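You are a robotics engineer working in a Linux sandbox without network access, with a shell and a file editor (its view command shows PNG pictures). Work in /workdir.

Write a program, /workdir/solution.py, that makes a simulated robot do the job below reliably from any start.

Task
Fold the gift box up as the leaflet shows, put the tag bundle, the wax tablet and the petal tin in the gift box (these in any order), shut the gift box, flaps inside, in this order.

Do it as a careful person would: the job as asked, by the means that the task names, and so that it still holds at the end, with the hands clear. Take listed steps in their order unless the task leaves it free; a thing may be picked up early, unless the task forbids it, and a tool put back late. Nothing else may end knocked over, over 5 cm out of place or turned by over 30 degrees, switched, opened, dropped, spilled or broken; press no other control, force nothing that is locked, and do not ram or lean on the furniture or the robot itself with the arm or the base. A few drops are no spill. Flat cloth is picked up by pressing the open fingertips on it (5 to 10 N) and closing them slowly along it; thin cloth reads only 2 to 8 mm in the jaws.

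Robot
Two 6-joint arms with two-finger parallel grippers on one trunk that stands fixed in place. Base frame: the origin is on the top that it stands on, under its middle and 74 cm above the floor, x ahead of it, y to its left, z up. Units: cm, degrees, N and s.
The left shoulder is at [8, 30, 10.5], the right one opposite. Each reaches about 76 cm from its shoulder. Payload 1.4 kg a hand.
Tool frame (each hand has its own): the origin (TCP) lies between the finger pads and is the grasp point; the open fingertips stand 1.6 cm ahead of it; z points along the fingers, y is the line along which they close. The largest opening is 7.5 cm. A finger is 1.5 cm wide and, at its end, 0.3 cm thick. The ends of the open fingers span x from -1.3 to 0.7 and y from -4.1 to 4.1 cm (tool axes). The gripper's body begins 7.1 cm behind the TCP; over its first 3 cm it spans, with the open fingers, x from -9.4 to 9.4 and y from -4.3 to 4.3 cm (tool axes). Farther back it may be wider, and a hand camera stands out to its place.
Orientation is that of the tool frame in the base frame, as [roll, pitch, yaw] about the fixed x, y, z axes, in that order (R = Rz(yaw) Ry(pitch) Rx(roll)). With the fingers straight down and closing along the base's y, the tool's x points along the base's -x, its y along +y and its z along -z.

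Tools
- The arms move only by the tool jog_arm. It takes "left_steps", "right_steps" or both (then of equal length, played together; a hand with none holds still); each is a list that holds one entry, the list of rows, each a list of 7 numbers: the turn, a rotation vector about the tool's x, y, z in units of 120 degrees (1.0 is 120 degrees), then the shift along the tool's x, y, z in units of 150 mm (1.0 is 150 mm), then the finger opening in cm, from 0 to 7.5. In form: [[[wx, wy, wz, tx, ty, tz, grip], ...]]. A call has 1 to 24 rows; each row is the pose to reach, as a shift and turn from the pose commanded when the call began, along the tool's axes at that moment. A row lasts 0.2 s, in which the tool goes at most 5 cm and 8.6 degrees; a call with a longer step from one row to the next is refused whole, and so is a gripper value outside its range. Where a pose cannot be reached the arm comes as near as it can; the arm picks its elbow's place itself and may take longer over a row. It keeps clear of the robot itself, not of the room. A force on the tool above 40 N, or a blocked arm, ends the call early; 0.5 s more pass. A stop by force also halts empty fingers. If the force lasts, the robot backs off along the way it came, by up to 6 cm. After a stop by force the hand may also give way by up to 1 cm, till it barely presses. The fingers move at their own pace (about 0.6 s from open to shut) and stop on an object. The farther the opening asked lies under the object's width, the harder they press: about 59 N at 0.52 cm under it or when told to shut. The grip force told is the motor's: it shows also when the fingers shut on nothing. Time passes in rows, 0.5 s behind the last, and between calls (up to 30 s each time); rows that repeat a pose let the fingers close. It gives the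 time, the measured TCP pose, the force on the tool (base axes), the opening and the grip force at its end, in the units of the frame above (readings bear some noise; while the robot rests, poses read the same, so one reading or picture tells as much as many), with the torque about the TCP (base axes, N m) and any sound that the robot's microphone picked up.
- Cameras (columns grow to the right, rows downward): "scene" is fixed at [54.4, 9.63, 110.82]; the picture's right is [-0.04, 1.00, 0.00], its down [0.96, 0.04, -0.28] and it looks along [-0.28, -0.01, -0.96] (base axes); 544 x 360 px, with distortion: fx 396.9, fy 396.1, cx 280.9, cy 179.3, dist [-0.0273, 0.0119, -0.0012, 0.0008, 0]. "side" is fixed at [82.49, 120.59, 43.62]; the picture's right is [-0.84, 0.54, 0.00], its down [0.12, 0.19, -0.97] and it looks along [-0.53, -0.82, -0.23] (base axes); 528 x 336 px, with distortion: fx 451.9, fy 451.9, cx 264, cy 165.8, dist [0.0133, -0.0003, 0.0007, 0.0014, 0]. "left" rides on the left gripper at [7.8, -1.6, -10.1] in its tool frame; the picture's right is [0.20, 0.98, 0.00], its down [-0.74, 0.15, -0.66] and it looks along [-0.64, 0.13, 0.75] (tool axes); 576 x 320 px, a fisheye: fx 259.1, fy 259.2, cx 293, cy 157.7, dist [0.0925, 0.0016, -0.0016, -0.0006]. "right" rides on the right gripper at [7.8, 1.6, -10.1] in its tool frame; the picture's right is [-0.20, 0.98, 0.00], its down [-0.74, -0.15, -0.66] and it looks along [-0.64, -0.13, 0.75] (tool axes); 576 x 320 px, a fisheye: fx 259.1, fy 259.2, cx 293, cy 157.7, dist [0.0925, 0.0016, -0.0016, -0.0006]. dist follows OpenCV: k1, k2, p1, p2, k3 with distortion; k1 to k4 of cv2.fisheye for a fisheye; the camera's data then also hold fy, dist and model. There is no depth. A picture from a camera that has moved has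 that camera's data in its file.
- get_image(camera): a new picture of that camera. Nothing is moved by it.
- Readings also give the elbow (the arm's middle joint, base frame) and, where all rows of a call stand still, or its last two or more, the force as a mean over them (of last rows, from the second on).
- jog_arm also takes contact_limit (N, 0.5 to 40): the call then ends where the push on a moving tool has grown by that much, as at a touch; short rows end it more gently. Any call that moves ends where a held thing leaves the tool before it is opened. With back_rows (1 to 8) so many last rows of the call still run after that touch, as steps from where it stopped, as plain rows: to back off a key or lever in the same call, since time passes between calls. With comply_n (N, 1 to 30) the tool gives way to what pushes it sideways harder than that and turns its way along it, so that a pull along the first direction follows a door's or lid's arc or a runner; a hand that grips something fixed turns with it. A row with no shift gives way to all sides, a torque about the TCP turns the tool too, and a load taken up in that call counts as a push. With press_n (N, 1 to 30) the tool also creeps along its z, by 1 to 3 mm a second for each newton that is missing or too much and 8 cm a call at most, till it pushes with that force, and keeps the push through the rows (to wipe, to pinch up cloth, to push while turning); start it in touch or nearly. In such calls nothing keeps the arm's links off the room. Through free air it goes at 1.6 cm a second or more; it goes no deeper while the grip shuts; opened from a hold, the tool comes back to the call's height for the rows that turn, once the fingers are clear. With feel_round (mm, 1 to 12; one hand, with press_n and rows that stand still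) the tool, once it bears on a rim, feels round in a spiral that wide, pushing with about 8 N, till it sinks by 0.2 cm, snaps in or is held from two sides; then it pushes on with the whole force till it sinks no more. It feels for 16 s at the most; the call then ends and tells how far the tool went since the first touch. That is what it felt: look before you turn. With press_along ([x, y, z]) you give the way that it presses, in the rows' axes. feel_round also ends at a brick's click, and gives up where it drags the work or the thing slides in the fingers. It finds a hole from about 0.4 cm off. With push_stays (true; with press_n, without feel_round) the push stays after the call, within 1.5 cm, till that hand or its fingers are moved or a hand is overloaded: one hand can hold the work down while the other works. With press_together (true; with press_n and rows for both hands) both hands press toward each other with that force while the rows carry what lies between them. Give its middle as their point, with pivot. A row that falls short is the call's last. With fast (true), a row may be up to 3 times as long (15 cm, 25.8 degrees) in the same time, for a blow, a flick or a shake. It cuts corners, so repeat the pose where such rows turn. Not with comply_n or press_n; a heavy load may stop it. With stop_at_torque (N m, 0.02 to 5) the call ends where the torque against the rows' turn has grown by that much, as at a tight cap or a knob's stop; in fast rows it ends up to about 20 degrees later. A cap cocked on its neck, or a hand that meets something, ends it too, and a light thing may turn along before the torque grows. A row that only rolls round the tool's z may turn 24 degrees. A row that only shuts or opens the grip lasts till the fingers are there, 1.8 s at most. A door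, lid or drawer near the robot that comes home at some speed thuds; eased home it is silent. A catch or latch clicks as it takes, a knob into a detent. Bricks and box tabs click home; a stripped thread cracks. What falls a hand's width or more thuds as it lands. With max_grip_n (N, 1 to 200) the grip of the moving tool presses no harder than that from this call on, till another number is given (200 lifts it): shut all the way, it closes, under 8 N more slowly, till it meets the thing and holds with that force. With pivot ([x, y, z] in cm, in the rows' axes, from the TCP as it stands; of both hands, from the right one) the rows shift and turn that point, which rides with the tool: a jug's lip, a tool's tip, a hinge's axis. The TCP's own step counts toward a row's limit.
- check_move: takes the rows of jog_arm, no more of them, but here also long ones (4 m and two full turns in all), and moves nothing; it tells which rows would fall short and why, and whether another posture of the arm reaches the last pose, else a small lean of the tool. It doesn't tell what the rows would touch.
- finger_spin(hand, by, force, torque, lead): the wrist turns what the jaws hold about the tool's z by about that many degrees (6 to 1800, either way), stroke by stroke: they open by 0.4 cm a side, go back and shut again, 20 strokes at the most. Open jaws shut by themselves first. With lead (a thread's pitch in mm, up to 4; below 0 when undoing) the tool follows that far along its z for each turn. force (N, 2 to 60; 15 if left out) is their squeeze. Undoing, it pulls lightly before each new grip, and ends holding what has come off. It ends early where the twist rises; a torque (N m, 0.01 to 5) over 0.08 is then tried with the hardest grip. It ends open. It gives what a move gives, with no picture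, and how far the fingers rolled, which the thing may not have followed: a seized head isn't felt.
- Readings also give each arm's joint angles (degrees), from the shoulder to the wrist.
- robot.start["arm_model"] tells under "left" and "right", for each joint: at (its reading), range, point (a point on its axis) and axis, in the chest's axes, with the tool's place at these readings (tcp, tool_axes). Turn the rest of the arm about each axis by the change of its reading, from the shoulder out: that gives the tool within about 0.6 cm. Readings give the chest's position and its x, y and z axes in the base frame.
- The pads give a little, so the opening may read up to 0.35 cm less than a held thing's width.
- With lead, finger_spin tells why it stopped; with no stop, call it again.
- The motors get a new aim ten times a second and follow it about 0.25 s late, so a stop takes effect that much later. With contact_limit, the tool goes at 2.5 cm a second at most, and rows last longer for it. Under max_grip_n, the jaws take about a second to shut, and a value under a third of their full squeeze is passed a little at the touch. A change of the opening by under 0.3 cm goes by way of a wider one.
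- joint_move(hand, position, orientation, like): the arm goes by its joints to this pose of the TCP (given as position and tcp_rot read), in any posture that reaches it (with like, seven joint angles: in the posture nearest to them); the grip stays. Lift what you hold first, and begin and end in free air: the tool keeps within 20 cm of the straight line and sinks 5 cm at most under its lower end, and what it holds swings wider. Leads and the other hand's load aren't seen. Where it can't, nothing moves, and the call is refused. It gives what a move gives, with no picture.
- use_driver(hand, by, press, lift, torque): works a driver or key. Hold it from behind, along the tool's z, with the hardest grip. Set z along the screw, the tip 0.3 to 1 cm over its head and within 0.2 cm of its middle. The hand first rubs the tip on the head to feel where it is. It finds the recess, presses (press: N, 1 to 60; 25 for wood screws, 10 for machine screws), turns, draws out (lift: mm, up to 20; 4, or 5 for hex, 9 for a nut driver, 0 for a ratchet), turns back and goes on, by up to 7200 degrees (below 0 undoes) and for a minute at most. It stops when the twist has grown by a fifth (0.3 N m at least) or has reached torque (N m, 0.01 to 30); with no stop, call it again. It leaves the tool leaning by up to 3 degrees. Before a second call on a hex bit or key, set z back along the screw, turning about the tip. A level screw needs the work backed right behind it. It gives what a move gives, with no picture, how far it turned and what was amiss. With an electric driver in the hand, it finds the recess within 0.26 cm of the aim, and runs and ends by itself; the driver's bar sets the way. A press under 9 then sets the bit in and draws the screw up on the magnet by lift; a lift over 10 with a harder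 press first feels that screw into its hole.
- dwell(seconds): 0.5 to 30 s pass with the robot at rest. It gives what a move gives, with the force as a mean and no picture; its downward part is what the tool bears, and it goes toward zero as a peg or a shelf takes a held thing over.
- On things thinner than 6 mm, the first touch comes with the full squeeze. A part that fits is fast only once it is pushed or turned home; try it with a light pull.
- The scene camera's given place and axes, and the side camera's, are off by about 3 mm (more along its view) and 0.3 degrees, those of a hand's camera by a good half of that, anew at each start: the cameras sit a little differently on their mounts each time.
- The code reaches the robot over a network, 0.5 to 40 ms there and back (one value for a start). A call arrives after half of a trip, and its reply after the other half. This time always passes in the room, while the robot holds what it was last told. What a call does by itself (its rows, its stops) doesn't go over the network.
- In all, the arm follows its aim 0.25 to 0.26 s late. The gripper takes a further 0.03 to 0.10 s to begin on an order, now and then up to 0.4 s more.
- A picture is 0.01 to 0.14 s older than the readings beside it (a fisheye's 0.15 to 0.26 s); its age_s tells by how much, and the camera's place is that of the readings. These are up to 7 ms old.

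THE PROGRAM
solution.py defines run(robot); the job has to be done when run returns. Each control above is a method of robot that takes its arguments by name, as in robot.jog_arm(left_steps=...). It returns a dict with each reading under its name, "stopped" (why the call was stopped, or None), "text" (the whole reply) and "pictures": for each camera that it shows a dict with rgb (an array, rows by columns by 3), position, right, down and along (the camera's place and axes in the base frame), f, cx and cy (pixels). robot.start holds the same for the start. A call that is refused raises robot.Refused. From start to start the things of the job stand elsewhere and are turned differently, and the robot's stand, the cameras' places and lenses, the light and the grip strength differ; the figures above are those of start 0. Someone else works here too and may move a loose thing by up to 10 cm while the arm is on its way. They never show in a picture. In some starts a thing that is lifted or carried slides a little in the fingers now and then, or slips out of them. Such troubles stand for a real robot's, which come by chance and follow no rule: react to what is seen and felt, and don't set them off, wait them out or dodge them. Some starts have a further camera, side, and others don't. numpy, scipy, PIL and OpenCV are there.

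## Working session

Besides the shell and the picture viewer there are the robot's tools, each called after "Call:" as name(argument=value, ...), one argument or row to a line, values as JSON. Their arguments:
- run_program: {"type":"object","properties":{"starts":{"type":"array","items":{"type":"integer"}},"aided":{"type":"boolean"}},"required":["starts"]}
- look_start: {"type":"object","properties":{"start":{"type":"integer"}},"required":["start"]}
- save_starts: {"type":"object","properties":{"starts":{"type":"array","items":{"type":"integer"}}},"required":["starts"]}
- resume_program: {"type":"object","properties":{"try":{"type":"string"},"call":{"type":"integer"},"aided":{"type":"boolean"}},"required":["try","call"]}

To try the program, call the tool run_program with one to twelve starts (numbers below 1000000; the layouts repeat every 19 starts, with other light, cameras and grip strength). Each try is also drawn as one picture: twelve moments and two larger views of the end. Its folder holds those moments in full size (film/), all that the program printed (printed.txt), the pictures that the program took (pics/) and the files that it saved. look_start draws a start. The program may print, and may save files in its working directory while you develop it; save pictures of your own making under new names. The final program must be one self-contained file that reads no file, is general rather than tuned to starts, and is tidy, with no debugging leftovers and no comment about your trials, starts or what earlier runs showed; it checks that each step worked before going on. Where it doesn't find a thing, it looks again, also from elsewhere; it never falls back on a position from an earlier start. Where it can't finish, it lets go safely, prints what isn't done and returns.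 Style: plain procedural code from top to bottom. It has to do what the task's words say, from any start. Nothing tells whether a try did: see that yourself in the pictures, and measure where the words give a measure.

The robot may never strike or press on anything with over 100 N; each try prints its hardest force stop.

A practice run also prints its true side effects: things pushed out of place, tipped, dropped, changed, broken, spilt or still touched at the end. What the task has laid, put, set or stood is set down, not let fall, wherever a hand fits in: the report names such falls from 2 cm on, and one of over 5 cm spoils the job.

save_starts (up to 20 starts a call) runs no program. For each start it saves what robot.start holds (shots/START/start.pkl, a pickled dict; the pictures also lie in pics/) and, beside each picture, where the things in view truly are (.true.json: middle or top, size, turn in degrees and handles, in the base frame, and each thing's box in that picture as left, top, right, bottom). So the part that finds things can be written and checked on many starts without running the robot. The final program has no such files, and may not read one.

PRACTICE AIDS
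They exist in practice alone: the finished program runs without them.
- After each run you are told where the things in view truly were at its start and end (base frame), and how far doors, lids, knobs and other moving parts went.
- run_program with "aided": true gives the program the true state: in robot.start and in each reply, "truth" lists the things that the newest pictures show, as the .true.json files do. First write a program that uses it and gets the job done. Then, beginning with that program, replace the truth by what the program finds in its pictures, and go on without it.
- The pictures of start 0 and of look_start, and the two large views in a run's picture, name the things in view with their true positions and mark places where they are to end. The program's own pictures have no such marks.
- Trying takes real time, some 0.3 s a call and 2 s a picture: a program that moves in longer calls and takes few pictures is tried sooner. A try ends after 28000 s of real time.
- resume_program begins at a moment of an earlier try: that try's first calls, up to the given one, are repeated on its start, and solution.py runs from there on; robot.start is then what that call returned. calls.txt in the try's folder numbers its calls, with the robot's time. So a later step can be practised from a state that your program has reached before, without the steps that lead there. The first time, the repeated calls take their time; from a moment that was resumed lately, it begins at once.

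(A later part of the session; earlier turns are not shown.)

Call:
run_program(
  starts=[0,1,2,3,4,5,6,7,8,9],
  aided=true,
)

```text
start 0: the program ran to its end; ended at 84 s after 49 calls; force stops 0; side effects: none; picture: runs/046_start0/film.png
truly, at the start (base frame, cm): gift box middle [18.3, 0.5, 0.2], turned 89.0 degrees; tag bundle middle [12.6, -19.4, 0.8], turned -97.0 degrees; gift box inside top [18.2, 0.5, 0.3], turned 89.0 degrees; wax tablet middle [27.2, -32.1, 0.8], turned 33.0 degrees; petal tin middle [31.2, 24.4, 0.9], turned -63.0 degrees; gift box right front ear middle [27.2, 11.7, 0.2], turned to -0.0 degrees (shut 90.0, open 0.0); gift box left front ear middle [26.8, -10.9, 0.2], turned to -0.0 degrees (shut 90.0, open 0.0); gift box right side middle [18.5, 11.8, 0.2], turned to 0.0 degrees (shut 90.0, open 0.0); gift box left side middle [18.1, -10.8, 0.2], turned to 0.0 degrees (shut 90.0, open 0.0); gift box inner wall middle [31.7, 0.3, 0.2], turned to 0.0 degrees (shut 90.0, open 0.0); gift box wall top middle [29.2, 0.3, 0.2], turned to -0.0 degrees (shut 90.0, open 0.0); gift box front wall middle [26.8, 0.4, 0.2], turned to -0.0 degrees (shut 90.0, open 0.0); gift box right back ear middle [10.2, 12.0, 0.2], turned to 0.0 degrees (shut 90.0, open 0.0); gift box left back ear middle [9.8, -10.6, 0.2], turned to 0.0 degrees (shut 90.0, open 0.0); gift box back wall middle [9.9, 0.7, 0.2], turned to -0.0 degrees (shut 90.0, open 0.0); gift box right lid wing middle [1.9, 11.1, 0.2], turned to 0.0 degrees (shut 90.0, open 0.0)
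truly, at the end (base frame, cm): gift box middle [18.3, 0.5, 0.2], turned 89.0 degrees; tag bundle middle [12.6, -19.4, 0.8], turned -97.0 degrees; gift box inside top [18.2, 0.5, 0.3], turned 89.0 degrees; wax tablet middle [27.2, -32.1, 0.8], turned 33.0 degrees; petal tin middle [31.2, 24.4, 0.9], turned -63.0 degrees; gift box left front ear middle [26.8, -10.9, 0.2], turned to -0.0 degrees (shut 90.0, open 0.0); gift box right front ear middle [27.2, 11.7, 0.2], turned to -0.0 degrees (shut 90.0, open 0.0); gift box right side middle [18.5, 11.8, 0.2], turned to 0.0 degrees (shut 90.0, open 0.0); gift box left side middle [18.1, -10.8, 0.2], turned to 0.0 degrees (shut 90.0, open 0.0); gift box inner wall middle [31.7, 0.3, 0.2], turned to 0.0 degrees (shut 90.0, open 0.0); gift box wall top middle [29.2, 0.3, 0.2], turned to -0.0 degrees (shut 90.0, open 0.0); gift box front wall middle [26.8, 0.4, 0.2], turned to -0.0 degrees (shut 90.0, open 0.0); gift box right back ear middle [10.2, 12.0, 0.2], turned to 0.0 degrees (shut 90.0, open 0.0); gift box left back ear middle [9.8, -10.6, 0.2], turned to 0.0 degrees (shut 90.0, open 0.0)
truly, parts that move: gift box right front ear turns from 90 (shut) to 0 (open) degrees: -0 at the start, -0 to -0 on the way, -0 at the end; gift box left front ear turns from 90 (shut) to 0 (open) degrees: -0 at the start, -0 to -0 on the way, -0 at the end; gift box right side turns from 90 (shut) to 0 (open) degrees: 0 at the start, 0 to 0 on the way, 0 at the end; gift box left side turns from 90 (shut) to 0 (open) degrees: 0 at the start, 0 to 0 on the way, 0 at the end; gift box inner wall turns from 90 (shut) to 0 (open) degrees: 0 at the start, 0 to 0 on the way, 0 at the end; gift box wall top turns from 90 (shut) to 0 (open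) degrees: -0 at the start, -0 to -0 on the way, -0 at the end; gift box front wall turns from 90 (shut) to 0 (open) degrees: -0 at the start, -0 to -0 on the way, -0 at the end; gift box right back ear turns from 90 (shut) to 0 (open) degrees: 0 at the start, 0 to 0 on the way, 0 at the end
Not done: survey only.
cpu 83 calls 49 time 84

start 1: the program ran to its end; ended at 37 s after 22 calls; force stops 0; side effects: none; picture: runs/046_start1/film.png
truly, at the start (base frame, cm): gift box middle [17.5, -9.6, 0.2], turned 118.0 degrees; tag bundle middle [23.5, -33.3, 0.8], turned -48.0 degrees; gift box inside top [17.4, -9.7, 0.3], turned 118.0 degrees; wax tablet middle [20.0, -48.8, 0.8], turned -2.0 degrees; petal tin middle [11.4, 11.3, 0.9], turned -176.0 degrees; gift box left front ear middle [30.5, -15.4, 0.2], turned to -0.0 degrees (shut 90.0, open 0.0); gift box left side middle [22.9, -19.5, 0.2], turned to 0.0 degrees (shut 90.0, open 0.0); gift box left back ear middle [15.5, -23.5, 0.2], turned to 0.0 degrees (shut 90.0, open 0.0); gift box wall top middle [27.1, -4.4, 0.2], turned to -0.0 degrees (shut 90.0, open 0.0); gift box front wall middle [24.9, -5.6, 0.2], turned to -0.0 degrees (shut 90.0, open 0.0); gift box inner wall middle [29.3, -3.2, 0.2], turned to -0.0 degrees (shut 90.0, open 0.0); gift box right front ear middle [19.7, 4.5, 0.2], turned to -0.0 degrees (shut 90.0, open 0.0); gift box left lid wing middle [7.8, -26.5, 0.2], turned to 0.0 degrees (shut 90.0, open 0.0); gift box back wall middle [10.1, -13.6, 0.2], turned to -0.0 degrees (shut 90.0, open 0.0); gift box lid middle [3.2, -17.3, 0.2], turned to -0.0 degrees (shut 90.0, open 0.0); gift box right side middle [12.1, 0.4, 0.2], turned to 0.0 degrees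 (shut 90.0, open 0.0)
truly, at the end (base frame, cm): gift box middle [17.5, -9.6, 0.2], turned 118.0 degrees; tag bundle middle [23.5, -33.3, 0.8], turned -48.0 degrees; gift box inside top [17.4, -9.7, 0.3], turned 118.0 degrees; wax tablet middle [20.0, -48.8, 0.8], turned -2.0 degrees; petal tin middle [11.4, 11.3, 0.9], turned -176.0 degrees; gift box left front ear middle [30.5, -15.4, 0.2], turned to -0.0 degrees (shut 90.0, open 0.0); gift box left side middle [22.9, -19.5, 0.2], turned to 0.0 degrees (shut 90.0, open 0.0); gift box left back ear middle [15.5, -23.5, 0.2], turned to 0.0 degrees (shut 90.0, open 0.0); gift box wall top middle [27.1, -4.4, 0.2], turned to -0.0 degrees (shut 90.0, open 0.0); gift box front wall middle [24.9, -5.6, 0.2], turned to -0.0 degrees (shut 90.0, open 0.0); gift box inner wall middle [29.3, -3.2, 0.2], turned to -0.0 degrees (shut 90.0, open 0.0); gift box right front ear middle [19.7, 4.5, 0.2], turned to -0.0 degrees (shut 90.0, open 0.0); gift box left lid wing middle [7.8, -26.5, 0.2], turned to 0.0 degrees (shut 90.0, open 0.0); gift box back wall middle [10.1, -13.6, 0.2], turned to -0.0 degrees (shut 90.0, open 0.0); gift box lid middle [3.2, -17.3, 0.2], turned to -0.0 degrees (shut 90.0, open 0.0)
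truly, parts that move: gift box left front ear turns from 90 (shut) to 0 (open) degrees: -0 at the start, -0 to -0 on the way, -0 at the end; gift box left side turns from 90 (shut) to 0 (open) degrees: 0 at the start, 0 to 0 on the way, 0 at the end; gift box left back ear turns from 90 (shut) to 0 (open) degrees: 0 at the start, 0 to 0 on the way, 0 at the end; gift box wall top turns from 90 (shut) to 0 (open) degrees: -0 at the start, -0 to -0 on the way, -0 at the end; gift box front wall turns from 90 (shut) to 0 (open) degrees: -0 at the start, -0 to -0 on the way, -0 at the end; gift box inner wall turns from 90 (shut) to 0 (open) degrees: -0 at the start, -0 to -0 on the way, -0 at the end; gift box right front ear turns from 90 (shut) to 0 (open) degrees: -0 at the start, -0 to -0 on the way, -0 at the end; gift box left lid wing turns from 90 (shut) to 0 (open) degrees: 0 at the start, 0 to 0 on the way, 0 at the end
Not done: survey only.
cpu 75 calls 22 time 37

start 2: the program ran to its end; ended at 63 s after 43 calls; force stops 0; side effects: none; picture: runs/046_start2/film.png
truly, at the start (base frame, cm): gift box middle [16.7, 13.4, 0.2], turned 93.0 degrees; tag bundle middle [22.4, -10.7, 0.8], turned -106.0 degrees; gift box inside top [16.6, 13.4, 0.3], turned 93.0 degrees; wax tablet middle [0.9, -9.8, 0.8], turned -106.0 degrees; petal tin middle [17.5, 41.4, 0.9], turned -114.0 degrees; gift box right front ear middle [24.8, 25.1, 0.2], turned to -0.0 degrees (shut 90.0, open 0.0); gift box inner wall middle [30.1, 14.0, 0.2], turned to -0.0 degrees (shut 90.0, open 0.0); gift box wall top middle [27.6, 13.9, 0.2], turned to -0.0 degrees (shut 90.0, open 0.0); gift box front wall middle [25.2, 13.8, 0.2], turned to -0.0 degrees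 (shut 90.0, open 0.0); gift box right side middle [16.2, 24.7, 0.2], turned to 0.0 degrees (shut 90.0, open 0.0); gift box left front ear middle [25.9, 2.5, 0.2], turned to -0.0 degrees (shut 90.0, open 0.0); gift box right back ear middle [7.9, 24.3, 0.2], turned to 0.0 degrees (shut 90.0, open 0.0); gift box left side middle [17.3, 2.1, 0.2], turned to 0.0 degrees (shut 90.0, open 0.0); gift box back wall middle [8.3, 13.0, 0.2], turned to -0.0 degrees (shut 90.0, open 0.0); gift box right lid wing middle [-0.3, 22.9, 0.2], turned to 0.0 degrees (shut 90.0, open 0.0); gift box left back ear middle [8.9, 1.7, 0.2], turned to 0.0 degrees (shut 90.0, open 0.0)
truly, at the end (base frame, cm): gift box middle [16.7, 13.4, 0.2], turned 93.0 degrees; tag bundle middle [22.4, -10.7, 0.8], turned -106.0 degrees; gift box inside top [16.6, 13.4, 0.3], turned 93.0 degrees; wax tablet middle [0.9, -9.8, 0.8], turned -106.0 degrees; petal tin middle [17.5, 41.4, 0.9], turned -114.0 degrees; gift box right front ear middle [24.8, 25.1, 0.2], turned to -0.0 degrees (shut 90.0, open 0.0); gift box inner wall middle [30.1, 14.0, 0.2], turned to -0.0 degrees (shut 90.0, open 0.0); gift box wall top middle [27.6, 13.9, 0.2], turned to -0.0 degrees (shut 90.0, open 0.0); gift box front wall middle [25.2, 13.8, 0.2], turned to -0.0 degrees (shut 90.0, open 0.0); gift box right side middle [16.2, 24.7, 0.2], turned to 0.0 degrees (shut 90.0, open 0.0); gift box left front ear middle [25.9, 2.5, 0.2], turned to -0.0 degrees (shut 90.0, open 0.0); gift box right back ear middle [7.9, 24.3, 0.2], turned to 0.0 degrees (shut 90.0, open 0.0); gift box left side middle [17.3, 2.1, 0.2], turned to 0.0 degrees (shut 90.0, open 0.0); gift box back wall middle [8.3, 13.0, 0.2], turned to -0.0 degrees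 (shut 90.0, open 0.0)
truly, parts that move: gift box right front ear turns from 90 (shut) to 0 (open) degrees: -0 at the start, -0 to -0 on the way, -0 at the end; gift box inner wall turns from 90 (shut) to 0 (open) degrees: -0 at the start, -0 to -0 on the way, -0 at the end; gift box wall top turns from 90 (shut) to 0 (open) degrees: -0 at the start, -0 to -0 on the way, -0 at the end; gift box front wall turns from 90 (shut) to 0 (open) degrees: -0 at the start, -0 to -0 on the way, -0 at the end; gift box right side turns from 90 (shut) to 0 (open) degrees: 0 at the start, 0 to 0 on the way, 0 at the end; gift box left front ear turns from 90 (shut) to 0 (open) degrees: -0 at the start, -0 to -0 on the way, -0 at the end; gift box right back ear turns from 90 (shut) to 0 (open) degrees: 0 at the start, 0 to 0 on the way, 0 at the end; gift box left side turns from 90 (shut) to 0 (open) degrees: 0 at the start, 0 to 0 on the way, 0 at the end
Not done: survey only.
cpu 29 calls 43 time 63

start 3: the program ran to its end; ended at 76 s after 47 calls; force stops 0; side effects: none; picture: runs/046_start3/film.png
truly, at the start (base frame, cm): gift box middle [22.0, 4.6, 0.2], turned 158.0 degrees; tag bundle middle [36.6, -23.2, 0.8], turned -82.0 degrees; gift box inside top [21.9, 4.4, 0.3], turned 158.0 degrees; wax tablet middle [38.6, -10.6, 0.8], turned 169.0 degrees; petal tin middle [2.1, 13.9, 0.9], turned 138.0 degrees; gift box inner wall middle [26.9, 17.0, 0.2], turned to -0.0 degrees (shut 90.0, open 0.0); gift box left lid wing middle [25.4, -14.6, 0.2], turned to 0.0 degrees (shut 90.0, open 0.0); gift box wall top middle [26.0, 14.7, 0.2], turned to -0.0 degrees (shut 90.0, open 0.0); gift box left front ear middle [35.6, 8.4, 0.2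], turned to -0.0 degrees (shut 90.0, open 0.0); gift box front wall middle [25.1, 12.4, 0.2], turned to -0.0 degrees (shut 90.0, open 0.0); gift box left back ear middle [29.3, -7.3, 0.2], turned to 0.0 degrees (shut 90.0, open 0.0); gift box right front ear middle [14.7, 16.8, 0.2], turned to -0.0 degrees (shut 90.0, open 0.0); gift box lid flap middle [13.1, -17.5, 0.2], turned to 0.0 degrees (shut 90.0, open 0.0); gift box lid middle [15.9, -10.6, 0.2], turned to -0.0 degrees (shut 90.0, open 0.0); gift box left side middle [32.5, 0.4, 0.2], turned to 0.0 degrees (shut 90.0, open 0.0); gift box back wall middle [18.8, -3.2, 0.2], turned to -0.0 degrees (shut 90.0, open 0.0)
truly, at the end (base frame, cm): gift box middle [22.0, 4.6, 0.2], turned 158.0 degrees; tag bundle middle [36.6, -23.2, 0.8], turned -82.0 degrees; gift box inside top [21.9, 4.4, 0.3], turned 158.0 degrees; wax tablet middle [38.6, -10.6, 0.8], turned 169.0 degrees; petal tin middle [2.1, 13.9, 0.9], turned 138.0 degrees; gift box inner wall middle [26.9, 17.0, 0.2], turned to -0.0 degrees (shut 90.0, open 0.0); gift box left lid wing middle [25.4, -14.6, 0.2], turned to 0.0 degrees (shut 90.0, open 0.0); gift box wall top middle [26.0, 14.7, 0.2], turned to -0.0 degrees (shut 90.0, open 0.0); gift box left front ear middle [35.6, 8.4, 0.2], turned to -0.0 degrees (shut 90.0, open 0.0); gift box left back ear middle [29.3, -7.3, 0.2], turned to 0.0 degrees (shut 90.0, open 0.0); gift box front wall middle [25.1, 12.4, 0.2], turned to -0.0 degrees (shut 90.0, open 0.0); gift box lid flap middle [13.1, -17.5, 0.2], turned to 0.0 degrees (shut 90.0, open 0.0); gift box right front ear middle [14.7, 16.8, 0.2], turned to -0.0 degrees (shut 90.0, open 0.0); gift box lid middle [15.9, -10.6, 0.2],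 turned to -0.0 degrees (shut 90.0, open 0.0); gift box left side middle [32.5, 0.4, 0.2], turned to 0.0 degrees (shut 90.0, open 0.0); gift box back wall middle [18.8, -3.2, 0.2], turned to -0.0 degrees (shut 90.0, open 0.0)
truly, parts that move: gift box inner wall turns from 90 (shut) to 0 (open) degrees: -0 at the start, -0 to -0 on the way, -0 at the end; gift box left lid wing turns from 90 (shut) to 0 (open) degrees: 0 at the start, 0 to 0 on the way, 0 at the end; gift box wall top turns from 90 (shut) to 0 (open) degrees: -0 at the start, -0 to -0 on the way, -0 at the end; gift box left front ear turns from 90 (shut) to 0 (open) degrees: -0 at the start, -0 to -0 on the way, -0 at the end; gift box front wall turns from 90 (shut) to 0 (open) degrees: -0 at the start, -0 to -0 on the way, -0 at the end; gift box left back ear turns from 90 (shut) to 0 (open) degrees: 0 at the start, 0 to 0 on the way, 0 at the end; gift box right front ear turns from 90 (shut) to 0 (open) degrees: -0 at the start, -0 to -0 on the way, -0 at the end; gift box lid flap turns from 90 (shut) to 0 (open) degrees: 0 at the start, 0 to 0 on the way, 0 at the end
Not done: survey only.
cpu 31 calls 47 time 76

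start 4: the program ran to its end; ended at 64 s after 41 calls; force stops 0; side effects: none; picture: runs/046_start4/film.png
truly, at the start (base frame, cm): gift box middle [21.1, -14.9, 0.2], turned 81.0 degrees; tag bundle middle [15.3, -48.8, 0.8], turned -97.0 degrees; gift box inside top [21.0, -14.9, 0.3], turned 81.0 degrees; wax tablet middle [22.0, -31.7, 0.8], turned 79.0 degrees; petal tin middle [16.4, 4.8, 0.9], turned 156.0 degrees; gift box left front ear middle [27.8, -27.4, 0.2], turned to -0.0 degrees (shut 90.0, open 0.0); gift box inner wall middle [34.3, -17.1, 0.2], turned to -0.0 degrees (shut 90.0, open 0.0); gift box wall top middle [31.9, -16.7, 0.2], turned to -0.0 degrees (shut 90.0, open 0.0); gift box front wall middle [29.5, -16.3, 0.2], turned to -0.0 degrees (shut 90.0, open 0.0); gift box left side middle [19.3, -26.1, 0.2], turned to 0.0 degrees (shut 90.0, open 0.0); gift box right front ear middle [31.5, -5.1, 0.2], turned to -0.0 degrees (shut 90.0, open 0.0); gift box left back ear middle [11.1, -24.7, 0.2], turned to 0.0 degrees (shut 90.0, open 0.0); gift box right side middle [23.0, -3.7, 0.2], turned to 0.0 degrees (shut 90.0, open 0.0); gift box back wall middle [12.8, -13.5, 0.2], turned to -0.0 degrees (shut 90.0, open 0.0); gift box right back ear middle [14.7, -2.4, 0.2], turned to 0.0 degrees (shut 90.0, open 0.0); gift box left lid wing middle [3.1, -22.3, 0.2], turned to 0.0 degrees (shut 90.0, open 0.0)
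truly, at the end (base frame, cm): gift box middle [21.1, -14.9, 0.2], turned 81.0 degrees; tag bundle middle [15.3, -48.8, 0.8], turned -97.0 degrees; gift box inside top [21.0, -14.9, 0.3], turned 81.0 degrees; wax tablet middle [22.0, -31.7, 0.8], turned 79.0 degrees; petal tin middle [16.4, 4.8, 0.9], turned 156.0 degrees; gift box left front ear middle [27.8, -27.4, 0.2], turned to -0.0 degrees (shut 90.0, open 0.0); gift box inner wall middle [34.3, -17.1, 0.2], turned to -0.0 degrees (shut 90.0, open 0.0); gift box wall top middle [31.9, -16.7, 0.2], turned to -0.0 degrees (shut 90.0, open 0.0); gift box front wall middle [29.5, -16.3, 0.2], turned to -0.0 degrees (shut 90.0, open 0.0); gift box left side middle [19.3, -26.1, 0.2], turned to 0.0 degrees (shut 90.0, open 0.0); gift box right front ear middle [31.5, -5.1, 0.2], turned to -0.0 degrees (shut 90.0, open 0.0); gift box left back ear middle [11.1, -24.7, 0.2], turned to 0.0 degrees (shut 90.0, open 0.0); gift box right side middle [23.0, -3.7, 0.2], turned to 0.0 degrees (shut 90.0, open 0.0); gift box back wall middle [12.8, -13.5, 0.2], turned to -0.0 degrees (shut 90.0, open 0.0); gift box right back ear middle [14.7, -2.4, 0.2], turned to 0.0 degrees (shut 90.0, open 0.0); gift box left lid wing middle [3.1, -22.3, 0.2], turned to 0.0 degrees (shut 90.0, open 0.0)
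truly, parts that move: gift box left front ear turns from 90 (shut) to 0 (open) degrees: -0 at the start, -0 to -0 on the way, -0 at the end; gift box inner wall turns from 90 (shut) to 0 (open) degrees: -0 at the start, -0 to -0 on the way, -0 at the end; gift box wall top turns from 90 (shut) to 0 (open) degrees: -0 at the start, -0 to -0 on the way, -0 at the end; gift box front wall turns from 90 (shut) to 0 (open) degrees: -0 at the start, -0 to -0 on the way, -0 at the end; gift box left side turns from 90 (shut) to 0 (open) degrees: 0 at the start, 0 to 0 on the way, 0 at the end; gift box right front ear turns from 90 (shut) to 0 (open) degrees: -0 at the start, -0 to -0 on the way, -0 at the end; gift box left back ear turns from 90 (shut) to 0 (open) degrees: 0 at the start, 0 to 0 on the way, 0 at the end; gift box right side turns from 90 (shut) to 0 (open) degrees: 0 at the start, 0 to 0 on the way, 0 at the end
Not done: survey only.
cpu 37 calls 41 time 64

start 5: the program ran to its end; ended at 68 s after 43 calls; force stops 0; side effects: none; picture: runs/046_start5/film.png
truly, at the start (base frame, cm): gift box middle [18.8, 7.8, 0.2], turned 93.0 degrees; tag bundle middle [0.9, -14.5, 0.8], turned -157.0 degrees; gift box inside top [18.6, 7.8, 0.3], turned 93.0 degrees; wax tablet middle [25.7, -12.2, 0.8], turned 90.0 degrees; petal tin middle [24.8, 28.4, 0.9], turned 87.0 degrees; gift box right front ear middle [26.9, 19.4, 0.2], turned to -0.0 degrees (shut 90.0, open 0.0); gift box inner wall middle [32.1, 8.3, 0.2], turned to -0.0 degrees (shut 90.0, open 0.0); gift box wall top middle [29.7, 8.2, 0.2], turned to -0.0 degrees (shut 90.0, open 0.0); gift box right side middle [18.3, 19.1, 0.2], turned to 0.0 degrees (shut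 90.0, open 0.0); gift box front wall middle [27.2, 8.1, 0.2], turned to -0.0 degrees (shut 90.0, open 0.0); gift box left front ear middle [27.9, -3.1, 0.2], turned to -0.0 degrees (shut 90.0, open 0.0); gift box right back ear middle [9.9, 18.7, 0.2], turned to 0.0 degrees (shut 90.0, open 0.0); gift box left side middle [19.3, -3.5, 0.2], turned to 0.0 degrees (shut 90.0, open 0.0); gift box back wall middle [10.3, 7.4, 0.2], turned to -0.0 degrees (shut 90.0, open 0.0); gift box left back ear middle [10.9, -3.9, 0.2], turned to 0.0 degrees (shut 90.0, open 0.0); gift box right lid wing middle [1.7, 17.3, 0.2], turned to 0.0 degrees (shut 90.0, open 0.0)
truly, at the end (base frame, cm): gift box middle [18.8, 7.8, 0.2], turned 93.0 degrees; tag bundle middle [0.9, -14.5, 0.8], turned -157.0 degrees; gift box inside top [18.6, 7.8, 0.3], turned 93.0 degrees; wax tablet middle [25.7, -12.2, 0.8], turned 90.0 degrees; petal tin middle [24.8, 28.4, 0.9], turned 87.0 degrees; gift box right front ear middle [26.9, 19.4, 0.2], turned to -0.0 degrees (shut 90.0, open 0.0); gift box inner wall middle [32.1, 8.3, 0.2], turned to -0.0 degrees (shut 90.0, open 0.0); gift box wall top middle [29.7, 8.2, 0.2], turned to -0.0 degrees (shut 90.0, open 0.0); gift box right side middle [18.3, 19.1, 0.2], turned to 0.0 degrees (shut 90.0, open 0.0); gift box front wall middle [27.2, 8.1, 0.2], turned to -0.0 degrees (shut 90.0, open 0.0); gift box left front ear middle [27.9, -3.1, 0.2], turned to -0.0 degrees (shut 90.0, open 0.0); gift box right back ear middle [9.9, 18.7, 0.2], turned to 0.0 degrees (shut 90.0, open 0.0); gift box left side middle [19.3, -3.5, 0.2], turned to 0.0 degrees (shut 90.0, open 0.0); gift box back wall middle [10.3, 7.4, 0.2], turned to -0.0 degrees (shut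 90.0, open 0.0); gift box left back ear middle [10.9, -3.9, 0.2], turned to 0.0 degrees (shut 90.0, open 0.0)
truly, parts that move: gift box right front ear turns from 90 (shut) to 0 (open) degrees: -0 at the start, -0 to -0 on the way, -0 at the end; gift box inner wall turns from 90 (shut) to 0 (open) degrees: -0 at the start, -0 to -0 on the way, -0 at the end; gift box wall top turns from 90 (shut) to 0 (open) degrees: -0 at the start, -0 to -0 on the way, -0 at the end; gift box right side turns from 90 (shut) to 0 (open) degrees: 0 at the start, 0 to 0 on the way, 0 at the end; gift box front wall turns from 90 (shut) to 0 (open) degrees: -0 at the start, -0 to -0 on the way, -0 at the end; gift box left front ear turns from 90 (shut) to 0 (open) degrees: -0 at the start, -0 to -0 on the way, -0 at the end; gift box right back ear turns from 90 (shut) to 0 (open) degrees: 0 at the start, 0 to 0 on the way, 0 at the end; gift box left side turns from 90 (shut) to 0 (open) degrees: 0 at the start, 0 to 0 on the way, 0 at the end
Not done: survey only.
cpu 193 calls 43 time 68

start 6: the program ran to its end; ended at 59 s after 46 calls; force stops 0; side effects: none; picture: runs/046_start6/film.png
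truly, at the start (base frame, cm): gift box middle [18.5, -9.0, 0.2], turned 89.0 degrees; tag bundle middle [24.5, -36.4, 0.8], turned -45.0 degrees; gift box inside top [18.3, -9.0, 0.3], turned 89.0 degrees; wax tablet middle [17.9, -48.0, 0.8], turned -111.0 degrees; petal tin middle [17.5, 13.9, 0.9], turned -156.0 degrees; gift box left front ear middle [26.8, -20.5, 0.2], turned to -0.0 degrees (shut 90.0, open 0.0); gift box inner wall middle [31.8, -9.3, 0.2], turned to -0.0 degrees (shut 90.0, open 0.0); gift box wall top middle [29.4, -9.3, 0.2], turned to -0.0 degrees (shut 90.0, open 0.0); gift box left side middle [18.2, -20.3, 0.2], turned to 0.0 degrees (shut 90.0, open 0.0); gift box front wall middle [26.9, -9.2, 0.2], turned to -0.0 degrees (shut 90.0, open 0.0); gift box right front ear middle [27.3, 2.1, 0.2], turned to -0.0 degrees (shut 90.0, open 0.0); gift box left back ear middle [9.8, -20.1, 0.2], turned to 0.0 degrees (shut 90.0, open 0.0); gift box right side middle [18.7, 2.3, 0.2], turned to 0.0 degrees (shut 90.0, open 0.0); gift box back wall middle [10.0, -8.8, 0.2], turned to -0.0 degrees (shut 90.0, open 0.0); gift box left lid wing middle [1.6, -18.9, 0.2], turned to 0.0 degrees (shut 90.0, open 0.0); gift box right back ear middle [10.4, 2.5, 0.2], turned to 0.0 degrees (shut 90.0, open 0.0)
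truly, at the end (base frame, cm): gift box middle [18.5, -9.0, 0.2], turned 89.0 degrees; tag bundle middle [24.5, -36.4, 0.8], turned -45.0 degrees; gift box inside top [18.3, -9.0, 0.3], turned 89.0 degrees; wax tablet middle [17.9, -48.0, 0.8], turned -111.0 degrees; petal tin middle [17.5, 13.9, 0.9], turned -156.0 degrees; gift box back wall middle [10.0, -8.8, 0.2], turned to -0.0 degrees (shut 90.0, open 0.0); gift box left back ear middle [9.8, -20.1, 0.2], turned to 0.0 degrees (shut 90.0, open 0.0); gift box left side middle [18.2, -20.3, 0.2], turned to 0.0 degrees (shut 90.0, open 0.0); gift box lid middle [2.1, -8.6, 0.2], turned to -0.0 degrees (shut 90.0, open 0.0); gift box left lid wing middle [1.6, -18.9, 0.2], turned to 0.0 degrees (shut 90.0, open 0.0); gift box right back ear middle [10.4, 2.5, 0.2], turned to 0.0 degrees (shut 90.0, open 0.0); gift box front wall middle [26.9, -9.2, 0.2], turned to -0.0 degrees (shut 90.0, open 0.0); gift box right side middle [18.7, 2.3, 0.2], turned to 0.0 degrees (shut 90.0, open 0.0); gift box left front ear middle [26.8, -20.5, 0.2], turned to -0.0 degrees (shut 90.0, open 0.0); gift box wall top middle [29.4, -9.3, 0.2], turned to -0.0 degrees (shut 90.0, open 0.0); gift box right lid wing middle [2.1, 1.6, 0.2], turned to 0.0 degrees (shut 90.0, open 0.0)
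truly, parts that move: gift box left front ear turns from 90 (shut) to 0 (open) degrees: -0 at the start, -0 to -0 on the way, -0 at the end; gift box inner wall turns from 90 (shut) to 0 (open) degrees: -0 at the start, -0 to -0 on the way, -0 at the end; gift box wall top turns from 90 (shut) to 0 (open) degrees: -0 at the start, -0 to -0 on the way, -0 at the end; gift box left side turns from 90 (shut) to 0 (open) degrees: 0 at the start, 0 to 0 on the way, 0 at the end; gift box front wall turns from 90 (shut) to 0 (open) degrees: -0 at the start, -0 to -0 on the way, -0 at the end; gift box right front ear turns from 90 (shut) to 0 (open) degrees: -0 at the start, -0 to -0 on the way, -0 at the end; gift box left back ear turns from 90 (shut) to 0 (open) degrees: 0 at the start, 0 to 0 on the way, 0 at the end; gift box right side turns from 90 (shut) to 0 (open) degrees: 0 at the start, 0 to 0 on the way, 0 at the end
Not done: survey only.
cpu 31 calls 46 time 59

start 7: the program ran to its end; ended at 166 s after 69 calls; force stops 0; side effects: none; picture: runs/046_start7/film.png
truly, at the start (base frame, cm): gift box middle [20.1, -8.2, 0.2], turned 94.0 degrees; tag bundle middle [2.4, -47.6, 0.8], turned 89.0 degrees; gift box inside top [19.9, -8.2, 0.3], turned 94.0 degrees; wax tablet middle [18.2, -39.2, 0.8], turned -31.0 degrees; petal tin middle [16.9, 18.8, 0.9], turned 73.0 degrees; gift box left front ear middle [29.5, -18.8, 0.2], turned to -0.0 degrees (shut 90.0, open 0.0); gift box left side middle [20.8, -19.4, 0.2], turned to 0.0 degrees (shut 90.0, open 0.0); gift box inner wall middle [33.4, -7.2, 0.2], turned to -0.0 degrees (shut 90.0, open 0.0); gift box wall top middle [30.9, -7.4, 0.2], turned to -0.0 degrees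 (shut 90.0, open 0.0); gift box front wall middle [28.5, -7.6, 0.2], turned to -0.0 degrees (shut 90.0, open 0.0); gift box right front ear middle [27.9, 3.7, 0.2], turned to -0.0 degrees (shut 90.0, open 0.0); gift box left back ear middle [12.5, -20.0, 0.2], turned to 0.0 degrees (shut 90.0, open 0.0); gift box right side middle [19.3, 3.1, 0.2], turned to 0.0 degrees (shut 90.0, open 0.0); gift box back wall middle [11.7, -8.7, 0.2], turned to -0.0 degrees (shut 90.0, open 0.0); gift box left lid wing middle [4.2, -19.6, 0.2], turned to 0.0 degrees (shut 90.0, open 0.0); gift box right back ear middle [10.9, 2.5, 0.2], turned to 0.0 degrees (shut 90.0, open 0.0)
truly, at the end (base frame, cm): gift box middle [20.1, -8.2, 0.2], turned 94.0 degrees; tag bundle middle [2.4, -47.6, 0.8], turned 89.0 degrees; gift box inside top [19.9, -8.2, 0.3], turned 94.0 degrees; wax tablet middle [18.2, -39.2, 0.8], turned -31.0 degrees; petal tin middle [16.9, 18.8, 0.9], turned 73.0 degrees; gift box left front ear middle [29.5, -18.8, 0.2], turned to -0.0 degrees (shut 90.0, open 0.0); gift box left side middle [20.8, -19.4, 0.2], turned to 0.0 degrees (shut 90.0, open 0.0); gift box inner wall middle [33.4, -7.2, 0.2], turned to -0.0 degrees (shut 90.0, open 0.0); gift box wall top middle [30.9, -7.4, 0.2], turned to -0.0 degrees (shut 90.0, open 0.0); gift box front wall middle [28.5, -7.6, 0.2], turned to -0.0 degrees (shut 90.0, open 0.0); gift box right front ear middle [27.9, 3.7, 0.2], turned to -0.0 degrees (shut 90.0, open 0.0); gift box left back ear middle [12.5, -20.0, 0.2], turned to 0.0 degrees (shut 90.0, open 0.0); gift box right side middle [19.3, 3.1, 0.2], turned to 0.0 degrees (shut 90.0, open 0.0); gift box back wall middle [11.7, -8.7, 0.2], turned to -0.0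 degrees (shut 90.0, open 0.0); gift box left lid wing middle [4.2, -19.6, 0.2], turned to 0.0 degrees (shut 90.0, open 0.0); gift box right back ear middle [10.9, 2.5, 0.2], turned to 0.0 degrees (shut 90.0, open 0.0)
truly, parts that move: gift box left front ear turns from 90 (shut) to 0 (open) degrees: -0 at the start, -0 to -0 on the way, -0 at the end; gift box left side turns from 90 (shut) to 0 (open) degrees: 0 at the start, 0 to 0 on the way, 0 at the end; gift box inner wall turns from 90 (shut) to 0 (open) degrees: -0 at the start, -0 to -0 on the way, -0 at the end; gift box wall top turns from 90 (shut) to 0 (open) degrees: -0 at the start, -0 to -0 on the way, -0 at the end; gift box front wall turns from 90 (shut) to 0 (open) degrees: -0 at the start, -0 to -0 on the way, -0 at the end; gift box right front ear turns from 90 (shut) to 0 (open) degrees: -0 at the start, -0 to -0 on the way, -0 at the end; gift box left back ear turns from 90 (shut) to 0 (open) degrees: 0 at the start, 0 to 0 on the way, 0 at the end; gift box right side turns from 90 (shut) to 0 (open) degrees: 0 at the start, 0 to 0 on the way, 0 at the end
Not done: could not find the tag bundle.
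cpu 239 calls 69 time 166

start 8: the program ran to its end; ended at 73 s after 47 calls; force stops 0; side effects: none; picture: runs/046_start8/film.png
truly, at the start (base frame, cm): gift box middle [13.7, -2.4, 0.2], turned 91.0 degrees; tag bundle middle [21.2, -39.0, 0.8], turned -84.0 degrees; gift box inside top [13.5, -2.4, 0.3], turned 91.0 degrees; wax tablet middle [13.3, -50.4, 0.8], turned 143.0 degrees; petal tin middle [22.0, 17.7, 0.9], turned 31.0 degrees; gift box left front ear middle [22.4, -13.6, 0.2], turned to -0.0 degrees (shut 90.0, open 0.0); gift box right front ear middle [22.2, 9.0, 0.2], turned to -0.0 degrees (shut 90.0, open 0.0); gift box inner wall middle [27.0, -2.2, 0.2], turned to 0.0 degrees (shut 90.0, open 0.0); gift box left side middle [13.8, -13.7, 0.2], turned to 0.0 degrees (shut 90.0, open 0.0); gift box wall top middle [24.6, -2.2, 0.2], turned to -0.0 degrees (shut 90.0, open 0.0); gift box front wall middle [22.1, -2.3, 0.2], turned to -0.0 degrees (shut 90.0, open 0.0); gift box right side middle [13.6, 9.0, 0.2], turned to 0.0 degrees (shut 90.0, open 0.0); gift box left back ear middle [5.5, -13.7, 0.2], turned to 0.0 degrees (shut 90.0, open 0.0); gift box right back ear middle [5.2, 8.8, 0.2], turned to 0.0 degrees (shut 90.0, open 0.0)
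truly, at the end (base frame, cm): gift box middle [13.7, -2.4, 0.2], turned 91.0 degrees; tag bundle middle [21.2, -39.0, 0.8], turned -84.0 degrees; gift box inside top [13.5, -2.4, 0.3], turned 91.0 degrees; wax tablet middle [13.3, -50.4, 0.8], turned 143.0 degrees; petal tin middle [22.0, 17.7, 0.9], turned 31.0 degrees; gift box left front ear middle [22.4, -13.6, 0.2], turned to -0.0 degrees (shut 90.0, open 0.0); gift box right front ear middle [22.2, 9.0, 0.2], turned to -0.0 degrees (shut 90.0, open 0.0); gift box inner wall middle [27.0, -2.2, 0.2], turned to 0.0 degrees (shut 90.0, open 0.0); gift box left side middle [13.8, -13.7, 0.2], turned to 0.0 degrees (shut 90.0, open 0.0); gift box wall top middle [24.6, -2.2, 0.2], turned to -0.0 degrees (shut 90.0, open 0.0); gift box front wall middle [22.1, -2.3, 0.2], turned to -0.0 degrees (shut 90.0, open 0.0); gift box right side middle [13.6, 9.0, 0.2], turned to 0.0 degrees (shut 90.0, open 0.0); gift box left back ear middle [5.5, -13.7, 0.2], turned to 0.0 degrees (shut 90.0, open 0.0)
truly, parts that move: gift box left front ear turns from 90 (shut) to 0 (open) degrees: -0 at the start, -0 to -0 on the way, -0 at the end; gift box right front ear turns from 90 (shut) to 0 (open) degrees: -0 at the start, -0 to -0 on the way, -0 at the end; gift box inner wall turns from 90 (shut) to 0 (open) degrees: 0 at the start, 0 to 0 on the way, 0 at the end; gift box left side turns from 90 (shut) to 0 (open) degrees: 0 at the start, 0 to 0 on the way, 0 at the end; gift box wall top turns from 90 (shut) to 0 (open) degrees: -0 at the start, -0 to -0 on the way, -0 at the end; gift box front wall turns from 90 (shut) to 0 (open) degrees: -0 at the start, -0 to -0 on the way, -0 at the end; gift box right side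 turns from 90 (shut) to 0 (open) degrees: 0 at the start, 0 to 0 on the way, 0 at the end; gift box left back ear turns from 90 (shut) to 0 (open) degrees: 0 at the start, 0 to 0 on the way, 0 at the end
Not done: survey only.
cpu 39 calls 47 time 73

start 9: the program ran to its end; ended at 64 s after 43 calls; force stops 0; side effects: none; picture: runs/046_start9/film.png
truly, at the start (base frame, cm): gift box middle [21.7, 11.9, 0.2], turned 88.0 degrees; tag bundle middle [7.4, -9.7, 0.8], turned 78.0 degrees; gift box inside top [21.5, 11.9, 0.3], turned 88.0 degrees; wax tablet middle [24.8, -31.4, 0.8], turned -44.0 degrees; petal tin middle [23.5, 33.1, 0.9], turned -59.0 degrees; gift box right front ear middle [30.7, 22.9, 0.2], turned to -0.0 degrees (shut 90.0, open 0.0); gift box inner wall middle [35.0, 11.4, 0.2], turned to -0.0 degrees (shut 90.0, open 0.0); gift box right side middle [22.1, 23.2, 0.2], turned to 0.0 degrees (shut 90.0, open 0.0); gift box wall top middle [32.6, 11.5, 0.2], turned to -0.0 degrees (shut 90.0, open 0.0); gift box front wall middle [30.1, 11.6, 0.2], turned to -0.0 degrees (shut 90.0, open 0.0); gift box right back ear middle [13.7, 23.5, 0.2], turned to 0.0 degrees (shut 90.0, open 0.0); gift box left front ear middle [29.8, 0.3, 0.2], turned to -0.0 degrees (shut 90.0, open 0.0); gift box back wall middle [13.2, 12.2, 0.2], turned to -0.0 degrees (shut 90.0, open 0.0); gift box left side middle [21.2, 0.6, 0.2], turned to 0.0 degrees (shut 90.0, open 0.0); gift box right lid wing middle [5.5, 22.8, 0.2], turned to 0.0 degrees (shut 90.0, open 0.0); gift box lid middle [5.3, 12.5, 0.2], turned to -0.0 degrees (shut 90.0, open 0.0)
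truly, at the end (base frame, cm): gift box middle [21.7, 11.9, 0.2], turned 88.0 degrees; tag bundle middle [7.4, -9.7, 0.8], turned 78.0 degrees; gift box inside top [21.5, 11.9, 0.3], turned 88.0 degrees; wax tablet middle [24.8, -31.4, 0.8], turned -44.0 degrees; petal tin middle [23.5, 33.1, 0.9], turned -59.0 degrees; gift box right front ear middle [30.7, 22.9, 0.2], turned to -0.0 degrees (shut 90.0, open 0.0); gift box inner wall middle [35.0, 11.4, 0.2], turned to -0.0 degrees (shut 90.0, open 0.0); gift box right side middle [22.1, 23.2, 0.2], turned to 0.0 degrees (shut 90.0, open 0.0); gift box wall top middle [32.6, 11.5, 0.2], turned to -0.0 degrees (shut 90.0, open 0.0); gift box front wall middle [30.1, 11.6, 0.2], turned to -0.0 degrees (shut 90.0, open 0.0); gift box right back ear middle [13.7, 23.5, 0.2], turned to 0.0 degrees (shut 90.0, open 0.0); gift box left front ear middle [29.8, 0.3, 0.2], turned to -0.0 degrees (shut 90.0, open 0.0); gift box back wall middle [13.2, 12.2, 0.2], turned to -0.0 degrees (shut 90.0, open 0.0); gift box left side middle [21.2, 0.6, 0.2], turned to 0.0 degrees (shut 90.0, open 0.0); gift box right lid wing middle [5.5, 22.8, 0.2], turned to 0.0 degrees (shut 90.0, open 0.0); gift box lid middle [5.3, 12.5, 0.2], turned to -0.0 degrees (shut 90.0, open 0.0)
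truly, parts that move: gift box right front ear turns from 90 (shut) to 0 (open) degrees: -0 at the start, -0 to -0 on the way, -0 at the end; gift box inner wall turns from 90 (shut) to 0 (open) degrees: -0 at the start, -0 to -0 on the way, -0 at the end; gift box right side turns from 90 (shut) to 0 (open) degrees: 0 at the start, 0 to 0 on the way, 0 at the end; gift box wall top turns from 90 (shut) to 0 (open) degrees: -0 at the start, -0 to -0 on the way, -0 at the end; gift box front wall turns from 90 (shut) to 0 (open) degrees: -0 at the start, -0 to -0 on the way, -0 at the end; gift box right back ear turns from 90 (shut) to 0 (open) degrees: 0 at the start, 0 to 0 on the way, 0 at the end; gift box left front ear turns from 90 (shut) to 0 (open) degrees: -0 at the start, -0 to -0 on the way, -0 at the end; gift box back wall turns from 90 (shut) to 0 (open) degrees: -0 at the start, -0 to -0 on the way, -0 at the end
Not done: survey only.
cpu 30 calls 43 time 64
```

```bash
cd /workdir; for s in 0 1 2 3 4 5 6 7 8 9; do echo == $s; grep -v -E "^(cpu|Not done)" runs/046_start$s/diag.txt | sed 's/  */ /g; s/0\.\([0-9]\)/.\1/g' | cut -c1-260; done
```

```text
== 0
 resync left [ .6 -.1 .66 .16 1.63 -.22]
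 resync left [-.79 -.26 -.01 -.54 -1.01 -.05]
 resync left [ .24 -.29 -.46 1.86 -.34 .92]
cal 23 [.89 .96 .66 .97 .86 .92 .98 .98 .98 .95 1. .99 .94 .98 .96 .97 .95 .98 .98 .98 .98 .98 .98] [-.54 -.49 .01 -5.58 -.57 .44 .21 .16 -.43] [ .01 .15 .49 .63 -.4 -3.72 .16 -.22 -.04]
[49] see tag,wax,pet .95 ERR box(.27 -.08 -.4) tag(-.1 -.1 0) wax(.1 -.1 -5) pet(.1 -.5 16)
== 1
cal 12 [.98 .99 1. .92 .98 .97 .98 .98 .98 .98 .98 .98] [-.11 -.03 .06 -1.67 .75 -.22 -.1 .19 -.41] [0. 0. 0. 0. 0. 0. 0. 0. 0.]
[22] see tag,wax,pet .98 ERR box(.07 -.40 -.4) tag(-.5 -.2 -3) wax(.1 -.2 -0) pet(.3 .3 -4)
== 2
cal 25 [.99 .94 .74 .8 .83 .99 1. .99 .99 .97 .89 .99 .95 .96 .98 .96 .96 .96 .96 .96 .96 .96 .95 .96 .96] [-.29 .08 -.04 1.72 -.61 -4.82 -.32 .03 -.41] [ .09 .5 .09 -1.24 -.24 1.12 -.12 -.07 -.35]
[43] see tag,wax,pet .94 ERR box(-.51 -.04 .1) tag(-.1 -.1 -1) wax(.1 .1 1) pet(-.3 -.0 2)
== 3
 reach left 16.3
 [13] left hand short: row 7 (row 7: the arm would meet the robot's body; short by .8 cm and 3.0 degrees)
 [14] left hand short: row 1 (row 1: the arm would meet the robot's body; short by 1.4 cm and 3.0 degrees)
 resync left [ 6.59 -11.29 -7.41 -37.23 25.19 63.64]
 [15] left hand short: row 1 (row 1: the arm would meet the robot's body; short by 1.3 cm and 7.0 degrees)
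 resync left [ 1.79 6.06 -11.95 -16.59 -16.26 75.16]
 resync left [ 1.16 -.48 .08 -.06 1.51 .17]
cal 23 [.98 .98 .88 .99 .99 .99 .99 .99 .99 .99 .99 .99 .99 .99 .98 .98 .98 .98 .98 .98 .98 .98 .98] [-.54 .23 .63 -.28 -.98 -.65 -.08 .07 -.24] [-.33 0. .11 1.64 -.38 .92 -.03 .03 -.22]
[47] see tag,wax,pet .98 ERR box(.08 -.15 .0) tag(-.1 -.0 -2) wax(-.4 .1 0) pet(-.3 .2 -7)
== 4
cal 23 [1. .99 .99 1. .98 .94 .96 .99 .99 .98 1. .98 .98 .98 .98 .98 .97 .98 .98 .99 .97 .99 .98] [-.24 .12 .06 -3.34 .07 1.69 -.04 .11 -.6 ] [-.34 -.28 .4 2.14 -3.18 -2.85 .16 -.24 -.33]
[41] see tag,wax,pet .98 ERR box(-.07 -.26 -.0) tag(-.3 .0 -2) wax(-.0 .0 -0) pet(.2 .2 -19)
== 5
cal 23 [1. .98 .97 .98 .97 .96 .99 1. .98 .98 1. .94 .96 .96 .97 .97 .96 .96 .96 .97 .97 .97 .97] [ 0. -.28 .13 1.31 -.26 -.4 .06 -.17 -.43] [-.01 -.01 .06 2.84 .08 .76 -.1 .09 -.44]
[43] see tag,wax,pet .97 ERR box(.24 -.03 .0) tag(.0 .1 1) wax(-.3 .1 0) pet(-.2 -.1 5)
== 6
 reach right 15.5
 [29] right hand short: row 11 (row 11: the arm would meet the robot's body; short by .4 cm and 4.0 degrees); the right forearm leant on something, up to 6 N
 resync right [ 3.62 1.25 .74 -22.68 -.53 -26.54]
 [30] right hand short: row 2 (row 2: the arm would meet the robot's body; short by .8 cm and 7.0 degrees); the right forearm leant on something, up to 6 N
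 reach right 15.6
 [33] right hand short: row 1 (row 1: the arm would meet the robot's body; short by .4 cm and 1.0 degrees); the right forearm leant on something, up to 6 N
 resync right [ 4.14 3.39 -1.02 47.83 11.74 -82.67]
 [34] right hand short: row 1 (row 1: the arm would meet the robot's body; short by .4 cm and 7.0 degrees); the right forearm leant on something, up to 4 N
 [37] right hand short: row 2 (row 2: the arm would meet the robot's body; short by .5 cm and 5.0 degrees); the right forearm leant on something, up to 5 N
 resync right [ 6.85 -3.61 1.14 -9.53 -11.6 143.46]
 [38] right hand short: row 9 (row 9: joint 6 at its end (1 is at the shoulder); short by .5 cm and 7.0 degrees); the right forearm leant on something, up to 6 N
 [40] right hand short: row 1 (row 1: joint 6 at its end (1 is at the shoulder); short by .9 cm and 3.0 degrees)
 resync right [ -5.57 -2.25 -.51 -61.6 34.75 162.69]
 [41] right hand short: row 1 (row 1: joint 6 at its end (1 is at the shoulder); short by .1 cm and 7.0 degrees)
 [45] right hand short: row 2 (row 2: the arm would meet the robot's body; short by 1.7 cm and 1.0 degrees)
cal 22 [1. 1. .98 .98 .99 .93 1. .98 .98 .99 .8 .99 .99 .99 .99 .99 .99 .99 .98 .98 .98 .98] [ .08 -.08 .27 -.64 .87 -2.34 .08 .05 -.36] [-.12 -.09 .16 -1.1 .85 -.04 .14 -.29 .18]
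[46] see tag,wax,pet .98 ERR box(.21 .06 .4) tag(.1 .1 -2) wax(.2 .4 4) pet(-.1 .0 -1)
== 7
 reach right 15.0
 [32] the right forearm leant on something, up to 47 N; stopped in row 13 (right hand): the arm was blocked (forearm on the robot's body); the commanded pose is now the measured one
 [33] the right forearm leant on something, up to 33 N
 resync right [-.23 .31 -.19 6.8 1.99 -.99]
cal 20 [.98 .99 .94 .84 .99 .99 1. .97 .98 .96 .99 .98 .97 .98 .98 .98 .97 .97 .97 .97] [-.28 .34 .56 1.28 2.94 -7.42 -.26 .32 -.45] [-.3 .03 .06 -3.68 -.25 1.66 .23 -.33 -.33]
== 8
 reach right 15.9
 [34] right hand short: row 10 (row 10: the arm would meet the robot's body; short by .6 cm and 4.0 degrees)
 resync right [ 4.58 -1.34 3.47 -2.81 21.57 5.47]
 reach right 15.8
 resync right [-.11 -.06 -.4 -.3 -1.94 -.85]
cal 25 [.98 1. .97 .93 .95 .99 .97 .98 .97 .95 .97 .94 .98 .98 .98 .98 .98 .98 .97 .98 .97 .97 .98 .97 .98] [-.44 .21 .62 1.42 -2.18 -5.24 .14 .18 -.68] [-.18 .09 .33 1.56 -1.37 -.21 .19 -.03 -.59]
[47] see tag,wax,pet .97 ERR box(.06 -.00 -.1) tag(-.2 .3 0) wax(-.2 .1 -1) pet(-.2 .1 -7)
== 9
cal 24 [.97 .96 .93 .96 .99 .99 .99 .98 .92 .98 1. .99 .99 .98 .99 .98 .99 .98 .99 .99 .99 .98 .99 .99] [-.41 -.06 -.02 2.92 -.76 -.73 -.04 -.04 -.29] [-.49 .22 .24 4.43 -1.43 2.17 .05 .09 -.32]
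[43] see tag,wax,pet .98 ERR box(-.10 -.28 -.4) tag(.1 .1 -1) wax(.1 .1 1) pet(-.3 -.5 20)
```

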